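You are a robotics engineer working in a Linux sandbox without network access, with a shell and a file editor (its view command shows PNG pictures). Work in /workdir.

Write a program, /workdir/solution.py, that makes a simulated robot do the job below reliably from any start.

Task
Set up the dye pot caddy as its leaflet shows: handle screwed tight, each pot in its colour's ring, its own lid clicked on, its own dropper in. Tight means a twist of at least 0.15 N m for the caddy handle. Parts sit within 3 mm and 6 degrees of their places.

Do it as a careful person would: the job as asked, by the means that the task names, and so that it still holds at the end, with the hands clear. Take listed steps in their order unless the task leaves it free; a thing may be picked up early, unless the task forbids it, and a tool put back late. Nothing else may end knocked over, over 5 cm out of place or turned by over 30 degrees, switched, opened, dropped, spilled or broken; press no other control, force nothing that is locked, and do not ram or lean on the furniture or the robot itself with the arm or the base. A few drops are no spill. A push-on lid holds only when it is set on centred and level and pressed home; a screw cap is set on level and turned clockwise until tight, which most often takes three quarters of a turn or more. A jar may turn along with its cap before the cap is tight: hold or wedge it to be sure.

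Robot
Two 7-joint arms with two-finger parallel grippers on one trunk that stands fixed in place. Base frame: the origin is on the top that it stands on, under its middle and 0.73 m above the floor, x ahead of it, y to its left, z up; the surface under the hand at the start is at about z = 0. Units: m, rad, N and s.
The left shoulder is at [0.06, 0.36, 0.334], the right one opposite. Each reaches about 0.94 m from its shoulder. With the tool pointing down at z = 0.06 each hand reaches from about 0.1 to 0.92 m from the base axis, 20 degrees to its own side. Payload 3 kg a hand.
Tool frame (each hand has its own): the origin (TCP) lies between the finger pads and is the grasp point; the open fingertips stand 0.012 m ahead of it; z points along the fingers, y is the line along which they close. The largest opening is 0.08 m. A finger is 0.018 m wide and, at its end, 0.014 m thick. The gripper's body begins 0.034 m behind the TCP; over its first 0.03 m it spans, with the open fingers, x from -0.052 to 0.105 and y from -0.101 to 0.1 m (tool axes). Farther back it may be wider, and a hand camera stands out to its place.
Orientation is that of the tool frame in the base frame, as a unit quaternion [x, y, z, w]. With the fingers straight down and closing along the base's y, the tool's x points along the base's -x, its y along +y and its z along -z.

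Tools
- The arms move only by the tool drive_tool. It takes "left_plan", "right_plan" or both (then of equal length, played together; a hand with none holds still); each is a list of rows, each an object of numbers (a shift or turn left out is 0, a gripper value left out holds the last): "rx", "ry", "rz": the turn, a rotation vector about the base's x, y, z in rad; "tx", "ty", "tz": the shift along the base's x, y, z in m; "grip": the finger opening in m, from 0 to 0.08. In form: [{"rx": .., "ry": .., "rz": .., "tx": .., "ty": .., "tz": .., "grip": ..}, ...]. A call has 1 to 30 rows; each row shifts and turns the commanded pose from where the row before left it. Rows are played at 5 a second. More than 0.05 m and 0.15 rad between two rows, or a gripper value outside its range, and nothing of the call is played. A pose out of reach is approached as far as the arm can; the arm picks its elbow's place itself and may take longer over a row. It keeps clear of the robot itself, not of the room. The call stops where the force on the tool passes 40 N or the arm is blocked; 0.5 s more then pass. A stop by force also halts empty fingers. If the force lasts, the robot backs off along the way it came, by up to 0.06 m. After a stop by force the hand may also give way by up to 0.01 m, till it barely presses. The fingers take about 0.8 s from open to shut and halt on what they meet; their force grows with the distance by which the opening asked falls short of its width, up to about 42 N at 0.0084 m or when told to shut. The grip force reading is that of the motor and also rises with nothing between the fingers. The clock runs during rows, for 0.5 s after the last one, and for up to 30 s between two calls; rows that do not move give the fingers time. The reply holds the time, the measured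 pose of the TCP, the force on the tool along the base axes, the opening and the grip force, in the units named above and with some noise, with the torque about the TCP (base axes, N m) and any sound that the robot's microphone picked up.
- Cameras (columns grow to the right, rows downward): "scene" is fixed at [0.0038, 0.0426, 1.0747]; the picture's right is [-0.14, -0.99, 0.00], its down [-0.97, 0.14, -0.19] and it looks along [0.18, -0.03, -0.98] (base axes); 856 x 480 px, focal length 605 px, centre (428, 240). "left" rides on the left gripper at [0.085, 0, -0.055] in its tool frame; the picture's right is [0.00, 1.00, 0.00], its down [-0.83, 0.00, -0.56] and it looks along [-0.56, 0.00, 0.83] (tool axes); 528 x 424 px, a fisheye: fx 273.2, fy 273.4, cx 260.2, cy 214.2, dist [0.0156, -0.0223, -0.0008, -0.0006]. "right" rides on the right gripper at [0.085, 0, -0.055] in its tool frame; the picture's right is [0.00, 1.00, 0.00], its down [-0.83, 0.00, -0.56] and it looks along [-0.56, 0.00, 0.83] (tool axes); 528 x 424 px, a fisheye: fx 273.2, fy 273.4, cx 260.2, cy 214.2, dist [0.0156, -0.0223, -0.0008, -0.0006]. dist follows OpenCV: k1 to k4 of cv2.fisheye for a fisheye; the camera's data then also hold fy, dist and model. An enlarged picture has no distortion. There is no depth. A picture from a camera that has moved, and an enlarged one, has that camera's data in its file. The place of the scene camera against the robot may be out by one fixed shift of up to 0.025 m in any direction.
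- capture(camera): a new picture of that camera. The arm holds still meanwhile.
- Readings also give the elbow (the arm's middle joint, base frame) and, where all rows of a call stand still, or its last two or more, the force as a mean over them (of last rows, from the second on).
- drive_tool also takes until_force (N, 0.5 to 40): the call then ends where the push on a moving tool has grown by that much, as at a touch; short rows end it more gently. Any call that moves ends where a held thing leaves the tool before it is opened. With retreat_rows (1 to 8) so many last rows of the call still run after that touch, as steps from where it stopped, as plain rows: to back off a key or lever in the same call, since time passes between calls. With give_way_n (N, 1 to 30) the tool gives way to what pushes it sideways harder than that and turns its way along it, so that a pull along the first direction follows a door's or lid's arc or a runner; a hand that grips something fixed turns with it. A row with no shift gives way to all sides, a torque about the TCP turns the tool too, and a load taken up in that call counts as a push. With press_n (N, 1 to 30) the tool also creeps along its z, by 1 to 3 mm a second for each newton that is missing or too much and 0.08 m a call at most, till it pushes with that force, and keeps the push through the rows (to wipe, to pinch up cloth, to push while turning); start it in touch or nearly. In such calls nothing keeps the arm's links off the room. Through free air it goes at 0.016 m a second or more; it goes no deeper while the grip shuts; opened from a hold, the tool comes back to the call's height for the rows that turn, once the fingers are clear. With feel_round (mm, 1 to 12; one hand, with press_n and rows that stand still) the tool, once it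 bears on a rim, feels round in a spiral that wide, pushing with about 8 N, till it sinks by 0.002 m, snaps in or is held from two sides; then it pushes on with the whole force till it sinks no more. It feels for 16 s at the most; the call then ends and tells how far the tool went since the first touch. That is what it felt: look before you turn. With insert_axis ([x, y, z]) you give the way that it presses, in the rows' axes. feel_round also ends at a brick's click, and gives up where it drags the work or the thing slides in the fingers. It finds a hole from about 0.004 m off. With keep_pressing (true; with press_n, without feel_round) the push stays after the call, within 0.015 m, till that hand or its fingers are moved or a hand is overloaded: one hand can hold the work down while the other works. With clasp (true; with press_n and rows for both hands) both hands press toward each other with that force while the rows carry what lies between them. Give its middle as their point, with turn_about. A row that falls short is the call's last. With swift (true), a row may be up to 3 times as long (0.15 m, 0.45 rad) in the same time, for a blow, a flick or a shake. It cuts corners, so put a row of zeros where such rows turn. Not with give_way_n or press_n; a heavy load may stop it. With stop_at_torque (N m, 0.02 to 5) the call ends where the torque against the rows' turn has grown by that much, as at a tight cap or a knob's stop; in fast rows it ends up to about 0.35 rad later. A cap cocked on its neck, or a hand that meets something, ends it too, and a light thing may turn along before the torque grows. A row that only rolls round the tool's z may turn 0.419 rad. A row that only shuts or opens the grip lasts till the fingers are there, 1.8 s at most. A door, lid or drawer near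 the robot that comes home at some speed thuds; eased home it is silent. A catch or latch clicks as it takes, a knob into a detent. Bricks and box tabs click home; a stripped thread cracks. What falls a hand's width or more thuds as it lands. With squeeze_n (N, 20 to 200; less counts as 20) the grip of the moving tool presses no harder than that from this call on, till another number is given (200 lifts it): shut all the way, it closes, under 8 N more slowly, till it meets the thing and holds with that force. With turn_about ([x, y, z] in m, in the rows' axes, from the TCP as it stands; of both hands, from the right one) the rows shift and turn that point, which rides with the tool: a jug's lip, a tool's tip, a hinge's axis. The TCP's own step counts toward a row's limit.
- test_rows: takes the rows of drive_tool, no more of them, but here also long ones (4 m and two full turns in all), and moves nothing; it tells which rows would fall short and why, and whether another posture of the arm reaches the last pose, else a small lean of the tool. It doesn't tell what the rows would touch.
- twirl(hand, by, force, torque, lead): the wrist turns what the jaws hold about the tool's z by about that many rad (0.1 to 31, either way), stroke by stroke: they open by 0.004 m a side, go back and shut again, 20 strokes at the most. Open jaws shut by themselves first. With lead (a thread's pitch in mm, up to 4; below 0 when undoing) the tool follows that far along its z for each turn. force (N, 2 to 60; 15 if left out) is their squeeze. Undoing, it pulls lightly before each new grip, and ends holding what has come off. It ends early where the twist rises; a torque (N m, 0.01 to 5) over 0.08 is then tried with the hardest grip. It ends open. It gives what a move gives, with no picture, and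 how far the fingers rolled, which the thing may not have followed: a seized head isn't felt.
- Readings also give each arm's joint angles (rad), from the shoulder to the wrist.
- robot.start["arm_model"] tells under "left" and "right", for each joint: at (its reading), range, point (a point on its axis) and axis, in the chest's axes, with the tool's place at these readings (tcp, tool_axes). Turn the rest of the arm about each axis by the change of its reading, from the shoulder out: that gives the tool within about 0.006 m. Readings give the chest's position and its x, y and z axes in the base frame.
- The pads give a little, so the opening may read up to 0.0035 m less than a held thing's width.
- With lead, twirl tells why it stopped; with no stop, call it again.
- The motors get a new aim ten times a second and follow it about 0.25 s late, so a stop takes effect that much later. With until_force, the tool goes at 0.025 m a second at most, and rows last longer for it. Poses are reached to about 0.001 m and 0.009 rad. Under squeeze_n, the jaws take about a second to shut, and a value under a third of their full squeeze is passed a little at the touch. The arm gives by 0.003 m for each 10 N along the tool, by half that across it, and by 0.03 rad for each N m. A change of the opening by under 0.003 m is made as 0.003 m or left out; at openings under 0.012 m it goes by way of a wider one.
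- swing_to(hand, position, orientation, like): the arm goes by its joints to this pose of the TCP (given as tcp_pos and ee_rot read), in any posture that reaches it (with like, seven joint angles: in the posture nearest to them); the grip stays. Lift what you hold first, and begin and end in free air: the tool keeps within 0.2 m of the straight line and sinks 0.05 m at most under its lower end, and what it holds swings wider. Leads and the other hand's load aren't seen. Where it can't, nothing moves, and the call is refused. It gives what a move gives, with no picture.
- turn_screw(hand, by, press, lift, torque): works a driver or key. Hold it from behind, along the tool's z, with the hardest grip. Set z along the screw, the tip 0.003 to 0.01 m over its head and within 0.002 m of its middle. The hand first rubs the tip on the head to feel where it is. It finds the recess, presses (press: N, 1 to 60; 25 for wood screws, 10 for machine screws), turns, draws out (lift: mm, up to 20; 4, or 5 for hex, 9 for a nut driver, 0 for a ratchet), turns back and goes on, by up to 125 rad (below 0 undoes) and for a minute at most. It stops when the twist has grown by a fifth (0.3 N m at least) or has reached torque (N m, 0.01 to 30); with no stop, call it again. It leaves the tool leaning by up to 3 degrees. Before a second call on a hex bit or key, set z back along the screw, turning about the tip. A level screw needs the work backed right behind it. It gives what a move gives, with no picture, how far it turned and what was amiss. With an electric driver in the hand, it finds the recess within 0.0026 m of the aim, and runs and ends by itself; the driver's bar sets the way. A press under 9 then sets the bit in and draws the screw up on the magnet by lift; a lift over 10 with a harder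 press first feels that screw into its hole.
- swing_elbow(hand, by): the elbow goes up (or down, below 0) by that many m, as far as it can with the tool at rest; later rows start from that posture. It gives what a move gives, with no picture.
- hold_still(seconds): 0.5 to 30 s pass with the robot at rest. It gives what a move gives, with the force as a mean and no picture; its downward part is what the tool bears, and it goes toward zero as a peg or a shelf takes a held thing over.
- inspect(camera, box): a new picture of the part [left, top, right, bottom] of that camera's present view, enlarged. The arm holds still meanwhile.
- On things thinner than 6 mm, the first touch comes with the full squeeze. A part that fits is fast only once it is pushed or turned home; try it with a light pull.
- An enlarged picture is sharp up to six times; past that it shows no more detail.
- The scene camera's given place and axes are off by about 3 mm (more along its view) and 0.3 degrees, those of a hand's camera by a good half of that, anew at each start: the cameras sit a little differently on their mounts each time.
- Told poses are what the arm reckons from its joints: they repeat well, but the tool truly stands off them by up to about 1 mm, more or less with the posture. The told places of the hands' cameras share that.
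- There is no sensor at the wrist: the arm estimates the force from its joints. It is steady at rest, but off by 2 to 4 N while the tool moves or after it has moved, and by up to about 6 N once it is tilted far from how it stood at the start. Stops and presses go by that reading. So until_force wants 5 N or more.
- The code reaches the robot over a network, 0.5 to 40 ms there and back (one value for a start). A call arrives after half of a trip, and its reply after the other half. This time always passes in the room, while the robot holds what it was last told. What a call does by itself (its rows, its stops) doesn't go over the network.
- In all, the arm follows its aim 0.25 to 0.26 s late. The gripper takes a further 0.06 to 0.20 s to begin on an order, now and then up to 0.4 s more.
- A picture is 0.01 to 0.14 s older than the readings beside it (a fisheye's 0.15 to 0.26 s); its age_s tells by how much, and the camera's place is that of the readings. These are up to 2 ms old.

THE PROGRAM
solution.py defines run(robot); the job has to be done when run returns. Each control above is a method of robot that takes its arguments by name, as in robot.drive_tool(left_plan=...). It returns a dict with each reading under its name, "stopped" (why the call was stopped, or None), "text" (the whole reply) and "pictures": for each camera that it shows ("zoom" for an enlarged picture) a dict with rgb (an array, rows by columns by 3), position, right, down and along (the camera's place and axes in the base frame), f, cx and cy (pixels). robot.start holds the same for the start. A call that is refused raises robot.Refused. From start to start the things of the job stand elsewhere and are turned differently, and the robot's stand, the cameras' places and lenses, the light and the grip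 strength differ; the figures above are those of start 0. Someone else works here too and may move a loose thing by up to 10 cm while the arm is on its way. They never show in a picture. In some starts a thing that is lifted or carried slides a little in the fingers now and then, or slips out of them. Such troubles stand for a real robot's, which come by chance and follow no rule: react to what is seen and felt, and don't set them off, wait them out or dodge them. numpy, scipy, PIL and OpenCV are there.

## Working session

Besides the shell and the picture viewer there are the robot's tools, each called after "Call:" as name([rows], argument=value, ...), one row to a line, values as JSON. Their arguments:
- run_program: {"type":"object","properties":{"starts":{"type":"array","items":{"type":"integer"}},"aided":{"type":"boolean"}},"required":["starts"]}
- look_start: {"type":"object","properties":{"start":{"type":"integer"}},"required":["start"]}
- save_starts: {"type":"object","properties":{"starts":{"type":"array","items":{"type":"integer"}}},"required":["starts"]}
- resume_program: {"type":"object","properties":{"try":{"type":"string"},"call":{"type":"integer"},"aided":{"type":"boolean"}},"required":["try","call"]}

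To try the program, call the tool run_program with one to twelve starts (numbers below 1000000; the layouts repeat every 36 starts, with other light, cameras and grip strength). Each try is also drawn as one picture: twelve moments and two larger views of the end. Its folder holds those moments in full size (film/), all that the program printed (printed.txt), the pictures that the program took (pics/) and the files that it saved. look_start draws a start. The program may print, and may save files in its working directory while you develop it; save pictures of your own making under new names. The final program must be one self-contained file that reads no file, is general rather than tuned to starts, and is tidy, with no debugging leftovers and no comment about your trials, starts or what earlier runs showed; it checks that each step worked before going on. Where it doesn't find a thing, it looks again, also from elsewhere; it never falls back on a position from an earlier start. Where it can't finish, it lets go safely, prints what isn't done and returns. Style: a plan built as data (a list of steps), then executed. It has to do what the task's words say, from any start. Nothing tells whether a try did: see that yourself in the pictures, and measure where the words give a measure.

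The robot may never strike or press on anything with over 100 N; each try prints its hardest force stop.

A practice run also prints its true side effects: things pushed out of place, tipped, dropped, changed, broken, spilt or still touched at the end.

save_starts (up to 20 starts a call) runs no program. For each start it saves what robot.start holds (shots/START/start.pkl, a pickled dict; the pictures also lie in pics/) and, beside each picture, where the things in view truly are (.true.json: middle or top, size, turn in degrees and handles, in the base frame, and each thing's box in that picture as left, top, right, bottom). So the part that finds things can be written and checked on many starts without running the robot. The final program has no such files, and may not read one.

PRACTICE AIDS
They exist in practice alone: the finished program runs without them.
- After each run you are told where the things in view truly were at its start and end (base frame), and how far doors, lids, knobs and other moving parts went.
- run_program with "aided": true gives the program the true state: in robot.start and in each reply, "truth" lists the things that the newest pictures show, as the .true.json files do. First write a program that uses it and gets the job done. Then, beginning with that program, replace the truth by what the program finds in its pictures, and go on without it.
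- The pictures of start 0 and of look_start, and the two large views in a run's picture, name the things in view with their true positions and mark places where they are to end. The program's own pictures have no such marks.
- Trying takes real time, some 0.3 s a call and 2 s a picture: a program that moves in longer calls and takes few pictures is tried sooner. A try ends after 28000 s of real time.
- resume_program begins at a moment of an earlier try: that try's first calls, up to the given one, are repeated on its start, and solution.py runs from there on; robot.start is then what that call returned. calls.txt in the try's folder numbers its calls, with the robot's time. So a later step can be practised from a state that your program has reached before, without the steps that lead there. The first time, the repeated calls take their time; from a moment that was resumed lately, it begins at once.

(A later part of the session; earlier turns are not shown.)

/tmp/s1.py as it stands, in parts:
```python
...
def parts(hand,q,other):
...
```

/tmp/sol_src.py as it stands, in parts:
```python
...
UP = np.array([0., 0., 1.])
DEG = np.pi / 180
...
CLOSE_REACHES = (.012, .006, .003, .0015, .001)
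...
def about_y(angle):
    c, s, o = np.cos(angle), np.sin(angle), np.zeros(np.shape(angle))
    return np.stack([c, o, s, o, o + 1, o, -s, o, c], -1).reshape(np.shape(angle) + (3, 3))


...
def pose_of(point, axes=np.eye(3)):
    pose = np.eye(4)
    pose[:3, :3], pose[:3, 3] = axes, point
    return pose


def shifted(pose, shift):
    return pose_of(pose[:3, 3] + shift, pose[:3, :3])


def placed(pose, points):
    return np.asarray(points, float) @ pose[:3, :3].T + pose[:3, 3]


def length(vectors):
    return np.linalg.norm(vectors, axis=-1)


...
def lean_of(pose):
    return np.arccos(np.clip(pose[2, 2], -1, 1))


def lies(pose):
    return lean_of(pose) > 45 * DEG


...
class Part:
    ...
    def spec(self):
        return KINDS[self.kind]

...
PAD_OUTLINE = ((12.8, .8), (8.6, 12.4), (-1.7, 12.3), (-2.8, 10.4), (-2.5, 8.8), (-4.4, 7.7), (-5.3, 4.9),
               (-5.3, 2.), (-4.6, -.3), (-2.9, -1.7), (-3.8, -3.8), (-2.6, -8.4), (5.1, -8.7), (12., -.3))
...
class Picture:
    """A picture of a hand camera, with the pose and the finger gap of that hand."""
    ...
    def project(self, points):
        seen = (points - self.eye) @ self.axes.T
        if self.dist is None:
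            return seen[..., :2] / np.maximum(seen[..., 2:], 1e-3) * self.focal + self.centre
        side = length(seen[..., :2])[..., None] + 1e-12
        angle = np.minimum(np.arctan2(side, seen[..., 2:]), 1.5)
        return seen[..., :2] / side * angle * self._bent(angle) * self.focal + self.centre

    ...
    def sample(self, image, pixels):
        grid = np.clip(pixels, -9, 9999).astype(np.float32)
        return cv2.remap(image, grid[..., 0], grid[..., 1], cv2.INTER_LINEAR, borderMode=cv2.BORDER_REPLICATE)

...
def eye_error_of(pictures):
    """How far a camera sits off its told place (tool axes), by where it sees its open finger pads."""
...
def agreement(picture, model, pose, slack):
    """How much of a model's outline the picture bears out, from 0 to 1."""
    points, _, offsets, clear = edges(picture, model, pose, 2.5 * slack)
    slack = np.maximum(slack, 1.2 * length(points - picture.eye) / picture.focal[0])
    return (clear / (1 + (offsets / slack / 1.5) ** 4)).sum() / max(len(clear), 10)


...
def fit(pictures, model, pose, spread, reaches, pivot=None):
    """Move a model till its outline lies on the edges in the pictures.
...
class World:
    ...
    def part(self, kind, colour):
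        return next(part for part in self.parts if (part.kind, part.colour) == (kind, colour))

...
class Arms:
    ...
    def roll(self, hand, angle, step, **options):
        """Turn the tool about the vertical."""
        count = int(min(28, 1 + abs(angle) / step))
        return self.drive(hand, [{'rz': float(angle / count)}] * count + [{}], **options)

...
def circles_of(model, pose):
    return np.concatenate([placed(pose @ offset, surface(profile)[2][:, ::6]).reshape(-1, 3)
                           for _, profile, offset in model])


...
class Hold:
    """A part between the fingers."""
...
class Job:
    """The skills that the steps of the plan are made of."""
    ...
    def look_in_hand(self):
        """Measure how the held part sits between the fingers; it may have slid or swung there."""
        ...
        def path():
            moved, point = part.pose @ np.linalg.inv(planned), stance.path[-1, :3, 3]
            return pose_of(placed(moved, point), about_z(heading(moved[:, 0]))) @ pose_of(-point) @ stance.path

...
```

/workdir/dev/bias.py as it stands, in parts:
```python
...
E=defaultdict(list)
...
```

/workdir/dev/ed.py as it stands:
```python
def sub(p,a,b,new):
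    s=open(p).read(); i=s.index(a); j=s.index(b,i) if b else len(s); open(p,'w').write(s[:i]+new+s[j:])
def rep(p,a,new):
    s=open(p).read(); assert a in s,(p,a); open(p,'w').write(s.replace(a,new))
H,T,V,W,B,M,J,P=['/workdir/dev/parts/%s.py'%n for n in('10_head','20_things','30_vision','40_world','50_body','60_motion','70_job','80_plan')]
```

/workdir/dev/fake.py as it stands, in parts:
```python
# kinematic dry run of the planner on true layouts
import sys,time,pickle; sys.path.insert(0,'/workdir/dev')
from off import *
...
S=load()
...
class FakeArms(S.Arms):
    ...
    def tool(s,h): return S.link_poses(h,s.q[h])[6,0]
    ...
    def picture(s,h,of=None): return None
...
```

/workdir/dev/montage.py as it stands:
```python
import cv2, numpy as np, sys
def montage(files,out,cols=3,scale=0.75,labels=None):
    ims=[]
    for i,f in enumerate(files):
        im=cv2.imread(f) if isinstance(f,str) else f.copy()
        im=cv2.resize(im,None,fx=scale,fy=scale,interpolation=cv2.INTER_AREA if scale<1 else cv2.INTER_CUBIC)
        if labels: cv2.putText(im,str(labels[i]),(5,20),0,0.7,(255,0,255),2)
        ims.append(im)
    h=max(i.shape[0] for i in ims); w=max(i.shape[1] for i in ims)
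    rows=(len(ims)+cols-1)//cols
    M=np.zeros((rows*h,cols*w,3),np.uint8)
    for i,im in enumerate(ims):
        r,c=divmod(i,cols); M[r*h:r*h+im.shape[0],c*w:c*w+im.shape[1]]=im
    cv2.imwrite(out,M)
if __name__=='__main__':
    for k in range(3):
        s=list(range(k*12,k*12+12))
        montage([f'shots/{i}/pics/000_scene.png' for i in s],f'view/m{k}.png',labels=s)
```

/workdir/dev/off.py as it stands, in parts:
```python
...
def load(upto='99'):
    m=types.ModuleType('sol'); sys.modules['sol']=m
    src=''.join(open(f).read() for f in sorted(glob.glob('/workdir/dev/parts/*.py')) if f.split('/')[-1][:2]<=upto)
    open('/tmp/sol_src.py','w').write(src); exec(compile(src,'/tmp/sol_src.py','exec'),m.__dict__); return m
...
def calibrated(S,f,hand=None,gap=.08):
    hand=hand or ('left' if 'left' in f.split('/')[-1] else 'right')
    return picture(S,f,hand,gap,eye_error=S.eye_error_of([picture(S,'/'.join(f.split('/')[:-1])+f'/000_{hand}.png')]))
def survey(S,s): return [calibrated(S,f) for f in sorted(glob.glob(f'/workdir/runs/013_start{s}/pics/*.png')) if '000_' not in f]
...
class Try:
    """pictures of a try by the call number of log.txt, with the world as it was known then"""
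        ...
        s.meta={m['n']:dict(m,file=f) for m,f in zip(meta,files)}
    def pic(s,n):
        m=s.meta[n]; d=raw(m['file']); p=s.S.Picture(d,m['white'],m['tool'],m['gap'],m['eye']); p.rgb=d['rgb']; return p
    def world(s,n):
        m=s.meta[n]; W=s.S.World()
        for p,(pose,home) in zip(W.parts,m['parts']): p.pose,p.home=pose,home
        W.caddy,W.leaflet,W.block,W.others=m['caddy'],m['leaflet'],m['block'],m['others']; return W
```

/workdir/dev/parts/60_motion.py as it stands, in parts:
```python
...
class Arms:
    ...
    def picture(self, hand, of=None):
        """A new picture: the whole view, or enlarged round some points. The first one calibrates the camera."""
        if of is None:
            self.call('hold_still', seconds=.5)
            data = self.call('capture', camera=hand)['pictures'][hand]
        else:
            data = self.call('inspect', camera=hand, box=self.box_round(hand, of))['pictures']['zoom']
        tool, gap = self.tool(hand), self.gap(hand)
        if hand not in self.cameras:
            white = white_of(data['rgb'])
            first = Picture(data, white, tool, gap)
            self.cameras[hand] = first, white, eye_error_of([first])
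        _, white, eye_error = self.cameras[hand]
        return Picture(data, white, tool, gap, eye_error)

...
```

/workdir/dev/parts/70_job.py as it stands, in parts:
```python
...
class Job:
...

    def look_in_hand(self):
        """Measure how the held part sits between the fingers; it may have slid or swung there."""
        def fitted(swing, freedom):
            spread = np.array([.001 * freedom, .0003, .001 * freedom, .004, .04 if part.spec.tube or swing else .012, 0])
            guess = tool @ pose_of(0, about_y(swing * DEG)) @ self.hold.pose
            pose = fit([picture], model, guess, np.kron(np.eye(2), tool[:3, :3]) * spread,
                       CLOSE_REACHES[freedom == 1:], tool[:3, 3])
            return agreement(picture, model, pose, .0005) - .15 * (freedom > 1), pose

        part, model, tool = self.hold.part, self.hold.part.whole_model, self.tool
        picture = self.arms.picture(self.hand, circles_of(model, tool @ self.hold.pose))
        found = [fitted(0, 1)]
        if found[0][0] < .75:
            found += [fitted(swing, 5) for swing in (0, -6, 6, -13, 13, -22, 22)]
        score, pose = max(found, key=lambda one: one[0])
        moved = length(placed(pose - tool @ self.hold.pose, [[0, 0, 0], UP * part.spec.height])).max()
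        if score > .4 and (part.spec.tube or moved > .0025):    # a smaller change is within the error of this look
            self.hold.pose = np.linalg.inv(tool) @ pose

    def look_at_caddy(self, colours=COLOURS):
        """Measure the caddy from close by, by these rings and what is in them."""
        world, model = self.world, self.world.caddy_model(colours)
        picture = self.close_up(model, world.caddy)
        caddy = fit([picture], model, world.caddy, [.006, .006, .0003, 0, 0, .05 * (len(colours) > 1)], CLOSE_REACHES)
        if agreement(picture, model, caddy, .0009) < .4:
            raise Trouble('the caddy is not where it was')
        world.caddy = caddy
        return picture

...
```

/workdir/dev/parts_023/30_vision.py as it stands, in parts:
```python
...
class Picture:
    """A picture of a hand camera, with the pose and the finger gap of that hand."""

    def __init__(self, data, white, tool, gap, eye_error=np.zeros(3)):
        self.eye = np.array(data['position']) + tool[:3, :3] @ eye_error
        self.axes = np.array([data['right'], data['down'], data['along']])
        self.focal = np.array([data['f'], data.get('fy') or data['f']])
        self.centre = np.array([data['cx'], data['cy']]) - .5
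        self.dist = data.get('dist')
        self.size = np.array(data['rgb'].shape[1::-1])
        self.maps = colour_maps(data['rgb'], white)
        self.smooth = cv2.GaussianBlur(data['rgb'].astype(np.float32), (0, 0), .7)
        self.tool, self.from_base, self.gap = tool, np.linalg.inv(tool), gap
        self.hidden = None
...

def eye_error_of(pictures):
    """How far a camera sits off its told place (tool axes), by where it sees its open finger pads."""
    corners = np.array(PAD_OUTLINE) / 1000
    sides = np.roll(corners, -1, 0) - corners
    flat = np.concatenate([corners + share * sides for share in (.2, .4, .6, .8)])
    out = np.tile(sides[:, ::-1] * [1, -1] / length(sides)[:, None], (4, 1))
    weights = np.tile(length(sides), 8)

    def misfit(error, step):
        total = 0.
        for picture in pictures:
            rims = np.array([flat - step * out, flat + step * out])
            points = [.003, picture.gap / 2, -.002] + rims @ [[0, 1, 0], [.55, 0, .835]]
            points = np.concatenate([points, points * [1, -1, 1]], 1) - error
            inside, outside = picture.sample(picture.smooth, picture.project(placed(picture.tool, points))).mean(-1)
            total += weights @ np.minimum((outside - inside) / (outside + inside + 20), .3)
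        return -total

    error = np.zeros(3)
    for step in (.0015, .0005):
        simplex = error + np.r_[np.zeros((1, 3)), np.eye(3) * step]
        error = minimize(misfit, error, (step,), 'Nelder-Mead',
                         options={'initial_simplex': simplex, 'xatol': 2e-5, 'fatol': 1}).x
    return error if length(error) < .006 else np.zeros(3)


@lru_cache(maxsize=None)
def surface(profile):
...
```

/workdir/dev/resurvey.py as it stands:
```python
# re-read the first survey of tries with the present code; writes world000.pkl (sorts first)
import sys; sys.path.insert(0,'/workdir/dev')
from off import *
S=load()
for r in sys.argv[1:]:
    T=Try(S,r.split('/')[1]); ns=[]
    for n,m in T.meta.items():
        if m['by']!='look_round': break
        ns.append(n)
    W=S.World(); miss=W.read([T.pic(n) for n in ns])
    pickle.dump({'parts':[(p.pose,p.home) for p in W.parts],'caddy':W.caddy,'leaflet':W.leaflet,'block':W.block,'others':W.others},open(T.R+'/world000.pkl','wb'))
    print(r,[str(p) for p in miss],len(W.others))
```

```bash
cd /workdir; cp -r dev/parts dev/parts_025; cat > /tmp/e.py <<'E'
import sys; sys.path.insert(0,'/workdir/dev')
from ed import *
rep(V,'''    """A picture of a hand camera, with the pose and the finger gap of that hand."""

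    def __init__(self, data, white, tool, gap, eye_error=np.zeros(3)):
        self.eye = np.array(data['position']) + tool[:3, :3] @ eye_error
''','''    """A picture of a hand camera, with the pose and the finger gap of that hand and the camera's place on it."""

    def __init__(self, data, white, tool, gap, mount=None):
        self.eye = np.array(data['position']) if mount is None else placed(tool, mount)
''')
sub(V,'def eye_error_of(pictures):','@lru_cache','''def mount_of(picture):
    """Where a camera truly sits in its tool's frame, by where it sees the open finger pads."""
    corners = np.array(PAD_OUTLINE) / 1000
    sides = np.roll(corners, -1, 0) - corners
    flat = np.concatenate([corners + share * sides for share in (.2, .4, .6, .8)])
    out = np.tile(sides[:, ::-1] * [1, -1] / length(sides)[:, None], (4, 1))
    weights = np.tile(length(sides), 8)

    def misfit(error, step):
        rims = np.array([flat - step * out, flat + step * out])
        points = [.003, picture.gap / 2, -.002] + rims @ [[0, 1, 0], [.55, 0, .835]]
        points = np.concatenate([points, points * [1, -1, 1]], 1) - error
        inside, outside = picture.sample(picture.smooth, picture.project(placed(picture.tool, points))).mean(-1)
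        return -weights @ np.minimum((outside - inside) / (outside + inside + 20), .3)

    error = np.zeros(3)
    for step in (.0015, .0005):
        simplex = error + np.r_[np.zeros((1, 3)), np.eye(3) * step]
        error = minimize(misfit, error, (step,), 'Nelder-Mead',
                         options={'initial_simplex': simplex, 'xatol': 2e-5, 'fatol': 1}).x
    return placed(picture.from_base, picture.eye) + error * (length(error) < .008)


''')
rep(M,'''            self.cameras[hand] = first, white, eye_error_of([first])
        _, white, eye_error = self.cameras[hand]
        return Picture(data, white, tool, gap, eye_error)''','''            self.cameras[hand] = first, white, mount_of(first)
        _, white, mount = self.cameras[hand]
        return Picture(data, white, tool, gap, mount)''')
rep('/workdir/dev/off.py','''    def pic(s,n):''','''        for h in ('left','right'):
            ms=[m for m in s.meta.values() if m['hand']==h]
            if ms and np.abs(ms[0]['eye']).max()<.02:
                d=json.load(open(ms[0]['file'][:-4]+'.json')); mount=S.placed(np.linalg.inv(ms[0]['tool']),d['position'])+ms[0]['eye']
                for m in ms: m['old']=S.placed(np.linalg.inv(m['tool']),json.load(open(m['file'][:-4]+'.json'))['position'])+m['eye']; m['eye']=mount
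    def pic(s,n,old=False):''')
rep('/workdir/dev/off.py',"m['gap'],m['eye']);","m['gap'],m['old' if old else 'eye']);")
rep('/workdir/dev/off.py',"eye_error=S.eye_error_of([picture(S,'/'.join(f.split('/')[:-1])+f'/000_{hand}.png')]))","mount=S.mount_of(picture(S,'/'.join(f.split('/')[:-1])+f'/000_{hand}.png')))")
E
python /tmp/e.py; cat dev/bias.py; grep -n "eye" dev/fake.py dev/resurvey.py dev/why.py | head
```

```text
import sys; sys.path.insert(0,'/workdir/dev')
from off import *
from collections import defaultdict
S=load(); np.set_printoptions(precision=2,suppress=True)
NAME={'handle':'caddy handle','pot':'dye pot','lid':'pot lid','dropper':'dropper'}
E=defaultdict(list)
def true(m,name,p):
    c=[np.array(t['centre']) for t in m['truth'] if t['name']==name]
    if c:
        c=min(c,key=lambda c:S.length(c-p))
        if S.length(c-p)<.008: return c
for r in sys.argv[1:]:
    T=Try(S,r.split('/')[1])
    for n,m in T.meta.items():
        R=m['tool'][:3,:3]; u=np.cross(R[:,1],-S.UP); u/=S.length(u); F=np.array([u,np.cross(S.UP,u),S.UP])
        if u@R[:,0]<0: F[:2]*=-1
        W=T.world(n)
        if m['by']=='look_in_hand' and R[2,2]<-.9:
            p=T.pic(n); part=W.parts[m['held']]; pose=m['tool']@m['in_hand']
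            if S.lies(pose): continue
            for _ in range(2): pose=S.fit([p],part.whole_model,pose,np.kron(np.eye(2),R)*[.001,.0003,.001,.004,.04 if part.spec.tube else .012,0],S.CLOSE_REACHES[1:],m['tool'][:3,3])
            mid=S.placed(pose,S.UP*part.spec.height/2); c=true(m,NAME[part.kind],mid)
            if c is not None: E['held '+part.kind].append(F@(mid-c)); E['held '+part.kind+' '+part.colour].append(F@(mid-c))
        if m['by']=='look_at':
            p=T.pic(n); part=min((q for q in W.parts if q.pose is not None and not q.home),key=lambda q:S.length((q.pose[:3,3]-m['tool'][:3,3])[:2]))
            if part.lying: continue
            pose=part.pose.copy(); pose[2,3]=part.spec.stands
            pose=S.fit([p],part.model,pose,[.006,.006,.003,0,0,0],S.CLOSE_REACHES)
            mid=S.placed(pose,S.UP*part.spec.height/2); c=true(m,NAME[part.kind],mid)
            if c is not None: E['loose %s %s'%(part.kind,'far' if S.length(mid-m['tool'][:3,3])>.06 else 'near')].append(F@(mid-c))
        if m['by']=='look_at_caddy' and m['held']:
            p=T.pic(n); part=W.parts[m['held']]; p.hide(part.whole_model,m['tool']@m['in_hand']); p.hide(W.handle.model,W.place_of(W.handle))
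            t=[t for t in m['truth'] if t['name']=='pot caddy']
            if not t: continue
            t=t[0]; C=S.pose_of([*t['centre'][:2],0],S.about_z(np.radians(t['yaw'])))
            for z,name in ((.003,'free'),(1e-6,'fixed')):
                pose=S.fit([p],W.caddy_model([part.colour]),C,[.006,.006,z,0,0,0],S.CLOSE_REACHES)
                E['ring for %s z %s'%(part.kind,name)].append(F@(pose-C)[:3,3])
for k in sorted(E): e=np.array(E[k])*1e3; print('%-28s n %3d mean (toward camera, side, up) %s sd %s'%(k,len(e),e.mean(0),e.std(0)))
```

```bash
cd /workdir; cat > /tmp/e.py <<'E'
import sys; sys.path.insert(0,'/workdir/dev')
from ed import *
p='/workdir/dev/bias.py'
rep(p,"T.pic(n)","T.pic(n,OLD)")
rep(p,"E=defaultdict(list)","E=defaultdict(list); import os; OLD=bool(os.environ.get('OLD'))")
rep(p,"; E['held '+part.kind+' '+part.colour].append(F@(mid-c))","")
E
python /tmp/e.py; export OMP_NUM_THREADS=1; (OLD=1 python dev/bias.py runs/025* runs/023* > /tmp/o1 2>&1 &) ; python dev/bias.py runs/025* runs/023* > /tmp/o2 2>&1; sleep 5; cat /tmp/o1; echo; cat /tmp/o2
```

```text
held dropper                 n 131 mean (toward camera, side, up) [ 0.87 -0.05  0.62] sd [0.92 0.87 0.54]
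held handle                  n  24 mean (toward camera, side, up) [-0.4   0.03 -0.39] sd [0.95 0.86 0.63]
held lid                     n  96 mean (toward camera, side, up) [0.7  0.03 0.25] sd [1.43 0.77 0.7 ]
held pot                     n 106 mean (toward camera, side, up) [ 1.12 -0.19  0.7 ] sd [1.17 0.7  0.92]
loose dropper far            n  44 mean (toward camera, side, up) [0.43 0.03 0.98] sd [1.03 1.07 1.52]
loose dropper near           n  44 mean (toward camera, side, up) [0.95 0.1  1.07] sd [0.95 1.05 0.47]
loose handle far             n  13 mean (toward camera, side, up) [0.26 0.61 1.32] sd [0.86 1.07 0.47]
loose handle near            n  13 mean (toward camera, side, up) [0.15 0.59 0.09] sd [0.87 0.98 0.55]
loose lid far                n  55 mean (toward camera, side, up) [ 0.52 -0.06  0.7 ] sd [0.94 1.02 0.5 ]
loose lid near               n  54 mean (toward camera, side, up) [ 0.49 -0.02  0.43] sd [0.83 1.06 0.45]
loose pot far                n  56 mean (toward camera, side, up) [ 0.45 -0.4   0.62] sd [1.04 0.93 0.77]
loose pot near               n  49 mean (toward camera, side, up) [ 0.22 -0.27  0.57] sd [1.06 0.92 0.79]
ring for dropper z fixed     n  44 mean (toward camera, side, up) [-0.04 -0.11  0.  ] sd [1.19 0.97 0.  ]
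ring for dropper z free      n  44 mean (toward camera, side, up) [ 0.07 -0.09  0.48] sd [1.17 0.98 0.98]
ring for lid z fixed         n  51 mean (toward camera, side, up) [0.16 0.04 0.  ] sd [1.29 1.11 0.  ]
ring for lid z free          n  51 mean (toward camera, side, up) [0.22 0.04 0.27] sd [1.35 1.1  1.1 ]
ring for pot z fixed         n  60 mean (toward camera, side, up) [ 0.15 -0.41  0.  ] sd [1.23 1.17 0.  ]
ring for pot z free          n  60 mean (toward camera, side, up) [ 0.34 -0.41  0.68] sd [1.21 1.16 0.67]

held dropper                 n 131 mean (toward camera, side, up) [1.04 0.03 0.61] sd [0.56 0.47 0.52]
held handle                  n  24 mean (toward camera, side, up) [-0.43 -0.19 -0.45] sd [0.5  0.5  0.67]
held lid                     n  97 mean (toward camera, side, up) [0.63 0.   0.33] sd [0.86 0.52 1.  ]
held pot                     n 106 mean (toward camera, side, up) [ 1.27 -0.09  0.71] sd [0.77 0.44 0.98]
loose dropper far            n  44 mean (toward camera, side, up) [0.65 0.06 0.93] sd [0.66 0.62 1.54]
loose dropper near           n  44 mean (toward camera, side, up) [1.15 0.15 1.05] sd [0.58 0.56 0.49]
loose handle far             n  13 mean (toward camera, side, up) [0.36 0.19 1.31] sd [0.48 0.56 0.57]
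loose handle near            n  13 mean (toward camera, side, up) [0.26 0.21 0.05] sd [0.38 0.54 0.67]
loose lid far                n  55 mean (toward camera, side, up) [ 0.61 -0.    0.69] sd [0.56 0.48 0.42]
loose lid near               n  54 mean (toward camera, side, up) [0.57 0.03 0.4 ] sd [0.48 0.47 0.38]
loose pot far                n  56 mean (toward camera, side, up) [ 0.4  -0.27  0.59] sd [0.79 0.64 0.75]
loose pot near               n  49 mean (toward camera, side, up) [ 0.22 -0.13  0.62] sd [0.83 0.47 0.78]
ring for dropper z fixed     n  44 mean (toward camera, side, up) [0.15 0.03 0.  ] sd [0.7  0.52 0.  ]
ring for dropper z free      n  44 mean (toward camera, side, up) [0.25 0.05 0.42] sd [0.68 0.5  0.98]
ring for lid z fixed         n  51 mean (toward camera, side, up) [0.14 0.06 0.  ] sd [0.69 0.67 0.  ]
ring for lid z free          n  51 mean (toward camera, side, up) [0.21 0.07 0.3 ] sd [0.77 0.68 1.16]
ring for pot z fixed         n  60 mean (toward camera, side, up) [ 0.17 -0.25  0.  ] sd [0.67 0.57 0.  ]
ring for pot z free          n  60 mean (toward camera, side, up) [ 0.34 -0.25  0.63] sd [0.68 0.57 0.65]
```

```bash
cd /workdir; cat > dev/inhand.py <<'E'
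# look_in_hand on logged pictures, prior = truth + noise + slide
import sys; sys.path.insert(0,'/workdir/dev')
from off import *
from collections import defaultdict
import types
S=load(); np.set_printoptions(precision=1,suppress=True,linewidth=200)
NAME={'handle':'caddy handle','pot':'dye pot','lid':'pot lid','dropper':'dropper'}
E=defaultdict(list); rng=np.random.default_rng(0)
SC=[]; _a=S.agreement
def ag(*a):
    r=_a(*a); SC.append(r); return r
S.agreement=ag
for r in sys.argv[1:]:
    T=Try(S,r.split('/')[1])
    for n,m in T.meta.items():
        if m['by']!='look_in_hand': continue
        W=T.world(n); part=W.parts[m['held']]; pose=m['tool']@m['in_hand']
        if S.lies(pose): continue
        mid=S.placed(pose,S.UP*part.spec.height/2)
        c=[t for t in m['truth'] if t['name']==NAME[part.kind] and S.length(np.array(t['centre'])-mid)<.02]
        if not c or c[0]['tilt']>1: continue
        true=S.pose_of(np.array(c[0]['centre'])-S.UP*part.spec.height/2)
        y=m['tool'][:3,1]; true[:3,3]-=y*(y@(S.placed(true,S.UP*part.spec.grip)-m['tool'][:3,3]))
        p=T.pic(n)
        for slide in (0,{'lid':.004}.get(part.kind,.010)):
            j=S.Job.__new__(S.Job); j.hand='left'
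            j.arms=types.SimpleNamespace(tool=lambda h:m['tool'],picture=lambda *a:p)
            prior=S.shifted(true,S.UP*slide+np.cross(y,S.UP)*rng.normal(0,.0005)+S.UP*rng.normal(0,.0004))
            j.hold=S.Hold(part,None,np.linalg.inv(m['tool'])@prior,None); SC.clear()
            j.look_in_hand(); got=m['tool']@j.hold.pose
            e=(got-true)[:3,3]*1e3; E[part.kind,slide].append((S.length(e[:2]),abs(e[2]),S.lean_of(got)/S.DEG,SC[0]))
            if S.length(e[:2])>(3.5 if part.spec.tube else 2.8) or abs(e[2])>3.5 or S.lean_of(got)>3.5*S.DEG: print(r[-3:],n,part,slide,e,'lean %.1f'%(S.lean_of(got)/S.DEG),np.round(np.array(SC)*100))
for k in sorted(E): e=np.array(E[k]); print(k,len(e),'median',np.median(e[:,:3],0),'p95',np.percentile(e[:,:3],95,0),'score p5/p50/p95',np.percentile(e[:,3],[5,50,95])*100)
E
export OMP_NUM_THREADS=1; time python dev/inhand.py runs/025* runs/023*
```

```text
151 148 red pot 0.01 [-0.5 -0.3  9.7] lean 0.0 [62. 65. 63. 68. 63. 45. 21. 35.]
151 154 red pot 0.01 [-0.   0.2 10.4] lean 0.0 [53. 66. 62. 58. 57. 45. 14. 40.]
151 173 yellow pot 0.01 [ 0.  -0.3 10.1] lean 0.0 [49. 56. 56. 53. 50. 52. 29. 36.]
151 178 yellow pot 0.01 [3.1 2.2 1.8] lean 3.5 [48. 89. 87. 91. 54. 71. 24. 32.]
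151 211 green pot 0.01 [-0.1 -0.  10.1] lean 0.0 [49. 61. 61. 57. 61. 49. 22. 32.]
151 216 green pot 0.01 [-0.  -2.3  9.9] lean 0.4 [48. 57. 58. 56. 46. 43. 25. 37.]
151 280 red lid 0.004 [ 0.2 -0.1  3.5] lean 0.0 [92.]
151 286 red lid 0.004 [ 0.1 -0.6  4.2] lean 0.0 [76.]
151 384 blue lid 0.004 [-0.   0.   4.8] lean 0.0 [96.]
151 439 red dropper 0.01 [ 2.1 -3.9  5.2] lean 0.7 [63. 84. 79. 70. 63. 30. 51. 32.]
151 444 red dropper 0.01 [-6.1 -1.6 10.2] lean 4.3 [75. 88. 83. 73. 61. 53. 54. 43.]
151 447 red dropper 0.01 [-7.  -1.1  9.9] lean 5.0 [75.]
151 496 green dropper 0.01 [ 1.7 -5.4 10. ] lean 3.5 [73. 79. 87. 72. 63. 48. 44. 43.]
151 521 blue dropper 0.01 [ 4.9 -7.1  9. ] lean 6.2 [77.]
151 524 blue dropper 0.01 [ 4.9 -7.   9.8] lean 6.2 [76.]
154 319 yellow pot 0.01 [ 1.5 -1.9  0.7] lean 5.5 [52. 58. 74. 60. 53. 44. 21. 35.]
154 325 yellow pot 0.01 [-0.3  1.1 10.5] lean 0.0 [59. 65. 66. 62. 57. 51. 38. 32.]
154 347 green pot 0.01 [ 0.   0.2 10.2] lean 0.0 [71. 81. 80. 79. 79. 64. 79. 31.]
154 392 blue pot 0.01 [ 0.1 -0.6  9. ] lean 0.0 [57. 63. 60. 61. 60. 57. 37. 45.]
154 412 red pot 0.01 [3.  2.6 1.3] lean 3.6 [40. 52. 71. 80. 63. 74. 32. 35.]
154 437 red lid 0.004 [0.4 0.3 4. ] lean 0.0 [91.]
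154 442 red lid 0.004 [0.3 0.  3.9] lean 0.0 [87.]
155 48 handle 0.01 [-0.1  0.1 10.7] lean 0.0 [49. 46. 36. 61.  3. 60. 10. 12.]
155 72 handle 0.01 [-0.4 -0.7 10.3] lean 0.0 [20. 28. 34. 16. 31. 36. 36. 37.]
155 139 red pot 0.01 [0.1 0.  9.5] lean 0.0 [56. 68. 64. 61. 56. 46. 22. 48.]
155 168 yellow pot 0.01 [ 0.1  0.  10.2] lean 0.0 [59. 69. 71. 67. 64. 40. 18. 40.]
155 198 green pot 0.01 [ 0.3  0.2 10.3] lean 0.0 [45. 60. 57. 36. 45. 52. 30. 38.]
155 204 green pot 0.01 [-0.2  3.7  1.3] lean 2.9 [37. 58. 72. 85. 61. 72. 26. 36.]
155 222 blue pot 0.01 [-1.5  3.7  1.1] lean 2.1 [36. 87. 86. 88. 70. 77. 29. 30.]
155 229 blue pot 0.01 [-0.6 -3.5  0.5] lean 2.0 [40. 83. 81. 84. 71. 44. 34. 38.]
155 251 red lid 0.004 [-1.6 -0.   3.5] lean 0.0 [76.]
155 256 red lid 0.004 [-0.   0.4  3.8] lean 0.0 [91.]
155 289 yellow lid 0.004 [-0.2  0.   5. ] lean 0.0 [95.]
155 294 yellow lid 0.004 [0.1 0.1 4. ] lean 0.0 [95.]
155 455 red dropper 0.01 [-6.6 -1.7 10.3] lean 4.2 [71. 72. 85. 72. 60. 45. 36. 48.]
155 474 yellow dropper 0.01 [-1.4  7.9  9.4] lean 5.1 [75.]
155 501 green dropper 0.01 [-1.8  3.3  3.9] lean 0.5 [53. 73. 72. 45. 69. 51. 61. 49.]
156 144 handle 0.01 [-0.5 -0.1  0.4] lean 4.3 [40. 74. 76. 71. 39. 63. 43. 49.]
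156 259 yellow pot 0.01 [-2.7  1.9  0.1] lean 5.6 [51. 66. 77. 58. 64. 55. 43. 50.]
156 293 green pot 0.01 [-0.5 -0.5 10.8] lean 0.0 [59. 64. 63. 64. 40. 44. 25. 36.]
156 299 green pot 0.01 [-0.1  0.7 10. ] lean 0.0 [57. 61. 64. 60. 61. 43. 30. 49.]
156 317 blue pot 0.01 [ 1.1 -2.9  2. ] lean 3.5 [48. 54. 49. 87. 64. 52. 28. 41.]
156 323 blue pot 0.01 [ 0.3 -3.   2.1] lean 3.3 [55. 57. 56. 83. 60. 72. 24. 39.]
156 380 yellow lid 0.004 [-0.3 -0.7  2.9] lean 11.7 [27. 67. 64. 66. 70. 65. 50. 35.]
156 515 yellow dropper 0.01 [-2.5 -3.7  3.8] lean 0.4 [49. 73. 69. 59. 68. 58. 55. 34.]
156 524 yellow dropper 0.01 [ 5.6 -0.4 10. ] lean 3.5 [72. 85. 85. 73. 65. 65. 49. 59.]
156 540 green dropper 0.01 [0.9 4.8 4.4] lean 0.8 [41. 70. 66. 45. 57. 44. 45. 34.]
156 572 blue dropper 0.01 [-7.1 -3.6  9.3] lean 5.8 [73. 82. 82. 73. 66. 56. 55. 45.]
163 139 red pot 0.01 [ 0.2  0.3 10.8] lean 0.0 [52. 67. 54. 60. 51. 49. 24. 37.]
163 145 red pot 0.01 [-0.3 -0.  10. ] lean 0.0 [58. 64. 58. 56. 51. 42. 20. 36.]
163 163 yellow pot 0 [-2.3 -1.1  9.4] lean 0.2 [53. 73. 69. 57. 63. 65. 29. 56.]
163 163 yellow pot 0.01 [ 0.1  0.1 10.2] lean 0.0 [65. 70. 61. 63. 63. 44. 24. 58.]
163 186 green pot 0.01 [-0.  -0.  10.3] lean 0.0 [63. 69. 63. 65. 54. 45. 20. 45.]
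163 192 green pot 0.01 [ 0.5  0.  10.5] lean 0.0 [64. 67. 59. 62. 54. 42. 19. 33.]
163 211 blue pot 0.01 [-0.4 -0.2  9.9] lean 0.0 [67. 71. 66. 69. 60. 35. 36. 39.]
163 217 blue pot 0.01 [-1.2 -0.3  9.7] lean 0.0 [77.]
163 263 red lid 0.004 [0.1 0.2 4. ] lean 0.0 [92.]
163 324 green lid 0.004 [-0.8  0.1  3.7] lean 0.0 [85.]
163 342 blue lid 0.004 [-0.   0.   4.2] lean 0.0 [96.]
163 348 blue lid 0.004 [-0.1  0.1  4.1] lean 0.0 [96.]
163 452 green dropper 0.01 [ 6.   0.4 10. ] lean 4.5 [65. 73. 78. 64. 67. 38. 37. 31.]
163 481 blue dropper 0.01 [0.1 6.1 9.9] lean 3.8 [67. 78. 77. 65. 63. 57. 46. 44.]
173 49 handle 0.01 [-0.9  7.9  0.8] lean 3.8 [61. 82. 85. 62. 13. 62. 10.  5.]
173 145 red pot 0.01 [-1.4 -1.8  9.5] lean 0.4 [58. 69. 65. 64. 55. 41. 17. 47.]
173 151 red pot 0.01 [ 0.1 -0.4 10.5] lean 0.0 [56. 63. 62. 54. 58. 51. 19. 39.]
173 196 green pot 0.01 [-0.3 -0.3 10.2] lean 0.0 [71. 70. 44. 82. 25. 51. 21. 37.]
173 202 green pot 0.01 [ 0.  -0.8  9.8] lean 0.0 [74. 75. 70. 70. 32. 50. 42. 51.]
173 342 blue lid 0.004 [-0.7  0.3  4. ] lean 0.0 [95.]
173 392 red dropper 0.01 [-0.1 -6.6  9.1] lean 4.5 [72. 86. 84. 70. 63. 65. 52. 62.]
173 441 green dropper 0.01 [6.8 0.5 9.8] lean 4.4 [70. 80. 77. 74. 67. 62. 43. 56.]
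173 463 blue dropper 0.01 [-1.6 -7.4  9.9] lean 5.1 [74. 84. 84. 73. 67. 72. 57. 42.]
173 466 blue dropper 0.01 [-1.6 -7.2  9.4] lean 5.0 [74. 86. 85. 74. 66. 54. 58. 62.]
178 206 red pot 0.01 [1.1 0.5 0.1] lean 5.1 [46. 62. 74. 62. 55. 40. 22. 43.]
178 269 green pot 0.01 [-0.   0.1  9.7] lean 0.0 [61. 68. 72. 57. 61. 43. 22. 42.]
178 274 green pot 0.01 [-0.2  2.1  0.1] lean 5.3 [53. 61. 82. 51. 73. 43. 26. 54.]
178 301 blue pot 0.01 [-0.3 -0.  10.4] lean 0.0 [67. 71. 72. 62. 66. 46. 19. 48.]
178 426 red dropper 0.01 [-2.6  3.8  5.3] lean 0.6 [48. 81. 71. 64. 64. 31. 45. 38.]
178 435 red dropper 0.01 [-7.3 -2.1 10.1] lean 5.3 [73. 84. 86. 74. 64. 47. 33. 50.]
178 482 green dropper 0.01 [-6.1  0.2  9.1] lean 4.1 [75. 82. 89. 73. 70. 64. 56. 48.]
178 485 green dropper 0.01 [-7.9  0.3 10.6] lean 5.2 [75.]
178 502 blue dropper 0.01 [-4.7  0.3  3.8] lean 0.3 [45. 75. 67. 69. 64. 63. 42. 31.]
178 511 blue dropper 0.01 [-0.1  3.6  3.6] lean 0.2 [66. 85. 84. 68. 69. 46. 44. 44.]
179 320 green pot 0.01 [ 0.6 -0.1 10.1] lean 0.0 [71. 74. 62. 63. 69. 57. 45. 32.]
179 363 blue pot 0 [-3.1 -0.8  0.4] lean 6.4 [63. 67. 78. 56. 57. 59. 25. 21.]
179 363 blue pot 0.01 [ 3.4  1.2 13.9] lean 0.2 [47. 66. 60. 54. 46. 41. 24. 49.]
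179 388 yellow pot 0.01 [ 0.1  0.  10.4] lean 0.0 [64. 73. 67. 75. 67. 46. 25. 34.]
179 394 yellow pot 0.01 [-0.   0.  10.2] lean 0.0 [62. 64. 64. 62. 68. 45. 20. 35.]
179 506 yellow lid 0.004 [-0.  -0.1  2.4] lean 5.8 [72. 94. 94. 95. 94. 94. 92. 95.]
179 585 blue lid 0.004 [ 0.  -0.2  3.9] lean 0.0 [79.]
179 591 blue lid 0.004 [0.2 0.1 3.8] lean 0.0 [84.]
rt1 49 handle 0.01 [-0.2  0.2  9.9] lean 0.0 [72. 77. 79. 44. 12. 53.  4. 10.]
rt1 73 handle 0.01 [ 0.2 -0.5 10.1] lean 0.0 [28. 54. 45. 47. 36. 41. 26. 30.]
rt1 163 yellow pot 0.01 [ 1.5 -2.8  2.1] lean 2.8 [50. 81. 79. 89. 71. 53. 22. 42.]
rt1 199 green pot 0.01 [-0.3 -0.3 10. ] lean 0.0 [62. 65. 61. 58. 41. 47. 20. 31.]
rt1 204 green pot 0.01 [0.2 1.9 0. ] lean 4.6 [62. 71. 80. 65. 67. 45. 25. 38.]
rt1 223 blue pot 0.01 [2.4 2.3 0.4] lean 7.9 [56. 65. 60. 56. 73. 41. 20. 36.]
rt1 229 blue pot 0.01 [-0.  -0.1 10.2] lean 0.0 [66. 68. 68. 61. 72. 43. 32. 51.]
rt1 240 blue pot 0.01 [0.1 0.4 9.9] lean 0.0 [63. 70. 71. 63. 72. 46. 21. 54.]
rt1 314 green lid 0.004 [-0.9 -0.9  4. ] lean 0.0 [80.]
rt1 320 green lid 0.004 [-0.1  0.   3.7] lean 0.0 [91.]
t13 46 handle 0.01 [ 0.1 -0.3  9.6] lean 0.0 [68. 74. 74. 56. 13. 34.  4.  5.]
t13 69 handle 0.01 [ 0.  -0.3 10.3] lean 0.0 [19. 40. 29. 33. 28. 27. 30. 26.]
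t13 140 red pot 0.01 [ 0.5  0.2 10. ] lean 0.0 [61. 65. 63. 59. 65. 41. 19. 40.]
t13 191 green pot 0.01 [-0.2 -0.2  9.3] lean 0.0 [63. 66. 68. 60. 70. 43. 42. 34.]
t13 197 green pot 0.01 [-0.  -0.3  9.9] lean 0.0 [54. 56. 50. 49. 48. 45. 57. 36.]
t13 370 red dropper 0.01 [-1.7 -3.5  4.6] lean 0.6 [42. 75. 62. 66. 55. 47. 36. 50.]
rt5 173 yellow pot 0.01 [-0.1  0.3 10.3] lean 0.0 [70. 69. 70. 67. 63. 50. 25. 44.]
rt5 247 blue pot 0.01 [-0.   0.3 10.4] lean 0.0 [60. 71. 63. 66. 55. 39. 22. 45.]
rt5 283 green pot 0.01 [-0.9  3.3  2.5] lean 3.7 [49. 59. 81. 85. 65. 76. 24. 40.]
rt5 436 red dropper 0.01 [-1.1 -2.7  3.5] lean 1.2 [51. 73. 72. 66. 58. 40. 48. 42.]
rt5 439 red dropper 0.01 [-0.7 -5.7  9.3] lean 3.8 [69. 81. 76. 70. 57. 64. 43. 57.]
rt5 486 green dropper 0.01 [-1.5 -0.6  3. ] lean 3.7 [35. 61. 65. 41. 52. 31. 29. 39.]
rt5 513 blue dropper 0.01 [-2.8 -8.  10. ] lean 5.5 [71. 75. 84. 72. 68. 67. 57. 34.]
rt5 516 blue dropper 0.01 [-2.6 -7.   9. ] lean 5.3 [74. 78. 88. 74. 68. 71. 57. 68.]
rt8 191 green pot 0.01 [-0.1  2.6  0.4] lean 5.0 [36. 51. 69. 47. 58. 35. 19. 33.]
rt8 202 green pot 0.01 [-0.   0.9 10. ] lean 0.0 [33. 54. 50. 53. 46. 36. 17. 36.]
rt8 221 blue pot 0.01 [ 2.6 -1.2  1.9] lean 1.8 [55. 88. 84. 89. 71. 76. 40. 41.]
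rt8 226 blue pot 0.01 [-1.1 -3.2  2.3] lean 1.7 [39. 79. 74. 85. 64. 51. 38. 39.]
rt8 409 green dropper 0.01 [ 6.  -0.8  9.4] lean 4.4 [71. 77. 75. 69. 70. 68. 56. 35.]
rt8 437 blue dropper 0.01 [-3.3 -7.5 10. ] lean 5.7 [75.]
('dropper', 0) 99 median [1.2 0.4 0.6] p95 [2.4 1.1 1.4] score p5/p50/p95 [78.1 89.  93.3]
('dropper', 0.01) 99 median [1.5 1.2 0.6] p95 [ 7.9 10.   5.4] score p5/p50/p95 [42.1 67.5 75.1]
('handle', 0) 36 median [0.4 0.2 0. ] p95 [0.7 0.5 0. ] score p5/p50/p95 [49.9 75.4 85.5]
('handle', 0.01) 36 median [0.9 0.6 0.3] p95 [ 1.5 10.3  3.1] score p5/p50/p95 [25.4 42.1 63.1]
('lid', 0) 104 median [0.4 0.3 0. ] p95 [0.9 0.7 0. ] score p5/p50/p95 [85.4 93.7 96. ]
('lid', 0.004) 104 median [0.8 0.8 0.1] p95 [1.6 4.  2.4] score p5/p50/p95 [26.4 87.8 95.8]
('pot', 0) 107 median [0.4 0.3 0. ] p95 [1.8 0.9 0.2] score p5/p50/p95 [72.4 83.8 91.2]
('pot', 0.01) 107 median [1.3 1.4 0.1] p95 [ 3.5 10.4  4.9] score p5/p50/p95 [33.9 52.2 69.3]
real	0m36.023s
user	0m35.394s
sys	0m0.278s
```

```bash
cd /workdir; cat > /tmp/e.py <<'E'
import sys; sys.path.insert(0,'/workdir/dev')
from ed import *
sub(J,'    def look_in_hand(self):','    def look_at_caddy','''    def look_in_hand(self):
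        """Measure how the held part sits between the fingers; it may have slid down or swung there."""
        def fitted(slide, swing):
            spread = [.001, .0003, .001, .004, .04 if part.spec.tube or swing else .012, 0]
            guess = shifted(tool @ pose_of(0, about_y(swing)) @ self.hold.pose, -UP * slide)
            pose = fit([picture], model, guess, np.kron(np.eye(2), tool[:3, :3]) * spread, CLOSE_REACHES[1:],
                       tool[:3, 3])
            return agreement(picture, model, pose, .0005) - .05 * bool(slide) - .12 * bool(swing), pose

        part, model, tool = self.hold.part, self.hold.part.whole_model, self.tool
        held = tool @ self.hold.pose
        picture = self.arms.picture(self.hand, np.r_[circles_of(model, held), circles_of(model, held) - .012 * UP])
        found = [fitted(slide, 0) for slide in SLIDES]
        if max(score for score, _ in found) < .65:
            found += [fitted(slide, swing) for slide in SLIDES[:6:2] for swing in SWINGS]
        score, pose = max(found, key=lambda one: one[0])
        moved = length(placed(pose - held, [[0, 0, 0], UP * part.spec.height])).max()
        if score > .4 and (part.spec.tube or moved > .002):     # a smaller change is within the error of this look
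            self.hold.pose = np.linalg.inv(tool) @ pose

''')
rep(H,'''YAWS = ''','''SLIDES = (0, .003, .006, .009, .012, .016, .02, -.004)          # how a held part may have moved in the fingers
SWINGS = np.array([-6, 6, -13, 13, -22, 22]) * DEG
YAWS = ''')
E
python /tmp/e.py; export OMP_NUM_THREADS=1; time python dev/inhand.py runs/025* runs/023*
```

```text
151 384 blue lid 0 [0.  0.6 4.2] lean 0.1 [89. 70. 69. 67. 64. 57. 47. 96.]
151 384 blue lid 0.004 [-0.   0.   4.8] lean 0.0 [96. 96. 80. 69. 68. 64. 57. 91.]
155 72 handle 0.01 [-0.4 -0.7 10.3] lean 0.0 [20. 23. 25. 41. 40. 16. 11. 13. 15. 16.  8.  5.  9.  4. 22. 11. 20. 34. 32. 33. 32. 31. 28. 29. 22. 29.]
155 289 yellow lid 0.004 [-0.2  0.   5. ] lean 0.0 [95. 96. 95. 65. 61. 52. 46. 92.]
155 294 yellow lid 0.004 [0.1 0.1 4. ] lean 0.0 [95. 96. 95. 66. 60. 53. 47. 92.]
163 163 yellow pot 0 [ 0.1 -0.  -4.8] lean 0.4 [53. 57. 79. 60. 43. 41. 45. 55.]
163 163 yellow pot 0.01 [ 0.  -0.1 -4.6] lean 0.4 [65. 60. 56. 54. 54. 80. 47. 45.]
163 186 green pot 0.01 [ 0.4  0.1 -4.6] lean 0.4 [63. 72. 72. 75. 78. 81. 54. 55.]
163 192 green pot 0.01 [-0.8 -0.2 -4.3] lean 0.5 [64. 71. 78. 80. 80. 85. 59. 59.]
163 342 blue lid 0.004 [-0.   0.   4.2] lean 0.0 [96. 96. 96. 94. 87. 53. 45. 92.]
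163 348 blue lid 0.004 [-0.1  0.1  4.1] lean 0.0 [96. 96. 96. 94. 87. 58. 47. 93.]
173 342 blue lid 0.004 [-0.7  0.3  4. ] lean 0.0 [95. 95. 71. 68. 66. 61. 50. 93.]
rt1 49 handle 0.01 [-0.2  0.2  9.9] lean 0.0 [72. 64. 68. 76. 74. 39. 39. 73.]
t13 46 handle 0.01 [ 0.5 -0.9 13.6] lean 0.3 [68. 58. 65. 78. 75. 37. 36. 78.]
t13 69 handle 0.01 [ 0.  -0.3 10.3] lean 0.0 [19. 30. 41. 40. 38. 25. 22. 17. 17. 21.  7. 19. 16.  9. 36. 23. 21. 27. 26. 27. 34. 30. 18. 28.  9. 26.]
('dropper', 0) 99 median [1.2 0.4 0.6] p95 [2.4 1.1 1.4] score p5/p50/p95 [78.1 89.  93.3]
('dropper', 0.01) 99 median [1.2 0.4 0.6] p95 [2.5 1.3 1.4] score p5/p50/p95 [42.1 67.5 75.1]
('handle', 0) 36 median [0.4 0.2 0. ] p95 [0.8 0.8 0.1] score p5/p50/p95 [49.9 75.4 85.5]
('handle', 0.01) 36 median [1.  0.5 0.3] p95 [ 1.6 10.3  0.9] score p5/p50/p95 [25.4 42.1 63.1]
('lid', 0) 104 median [0.4 0.3 0. ] p95 [0.9 0.7 0. ] score p5/p50/p95 [85.4 93.7 96. ]
('lid', 0.004) 104 median [0.6 0.6 0.1] p95 [1.5 3.9 0.4] score p5/p50/p95 [26.4 87.8 95.8]
('pot', 0) 107 median [0.4 0.3 0. ] p95 [2.1 1.2 0.4] score p5/p50/p95 [72.4 83.8 91.2]
('pot', 0.01) 107 median [1.3 0.6 0.3] p95 [2.2 1.8 0.6] score p5/p50/p95 [33.9 52.2 69.3]
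real	0m54.089s
user	0m53.348s
sys	0m0.281s
```

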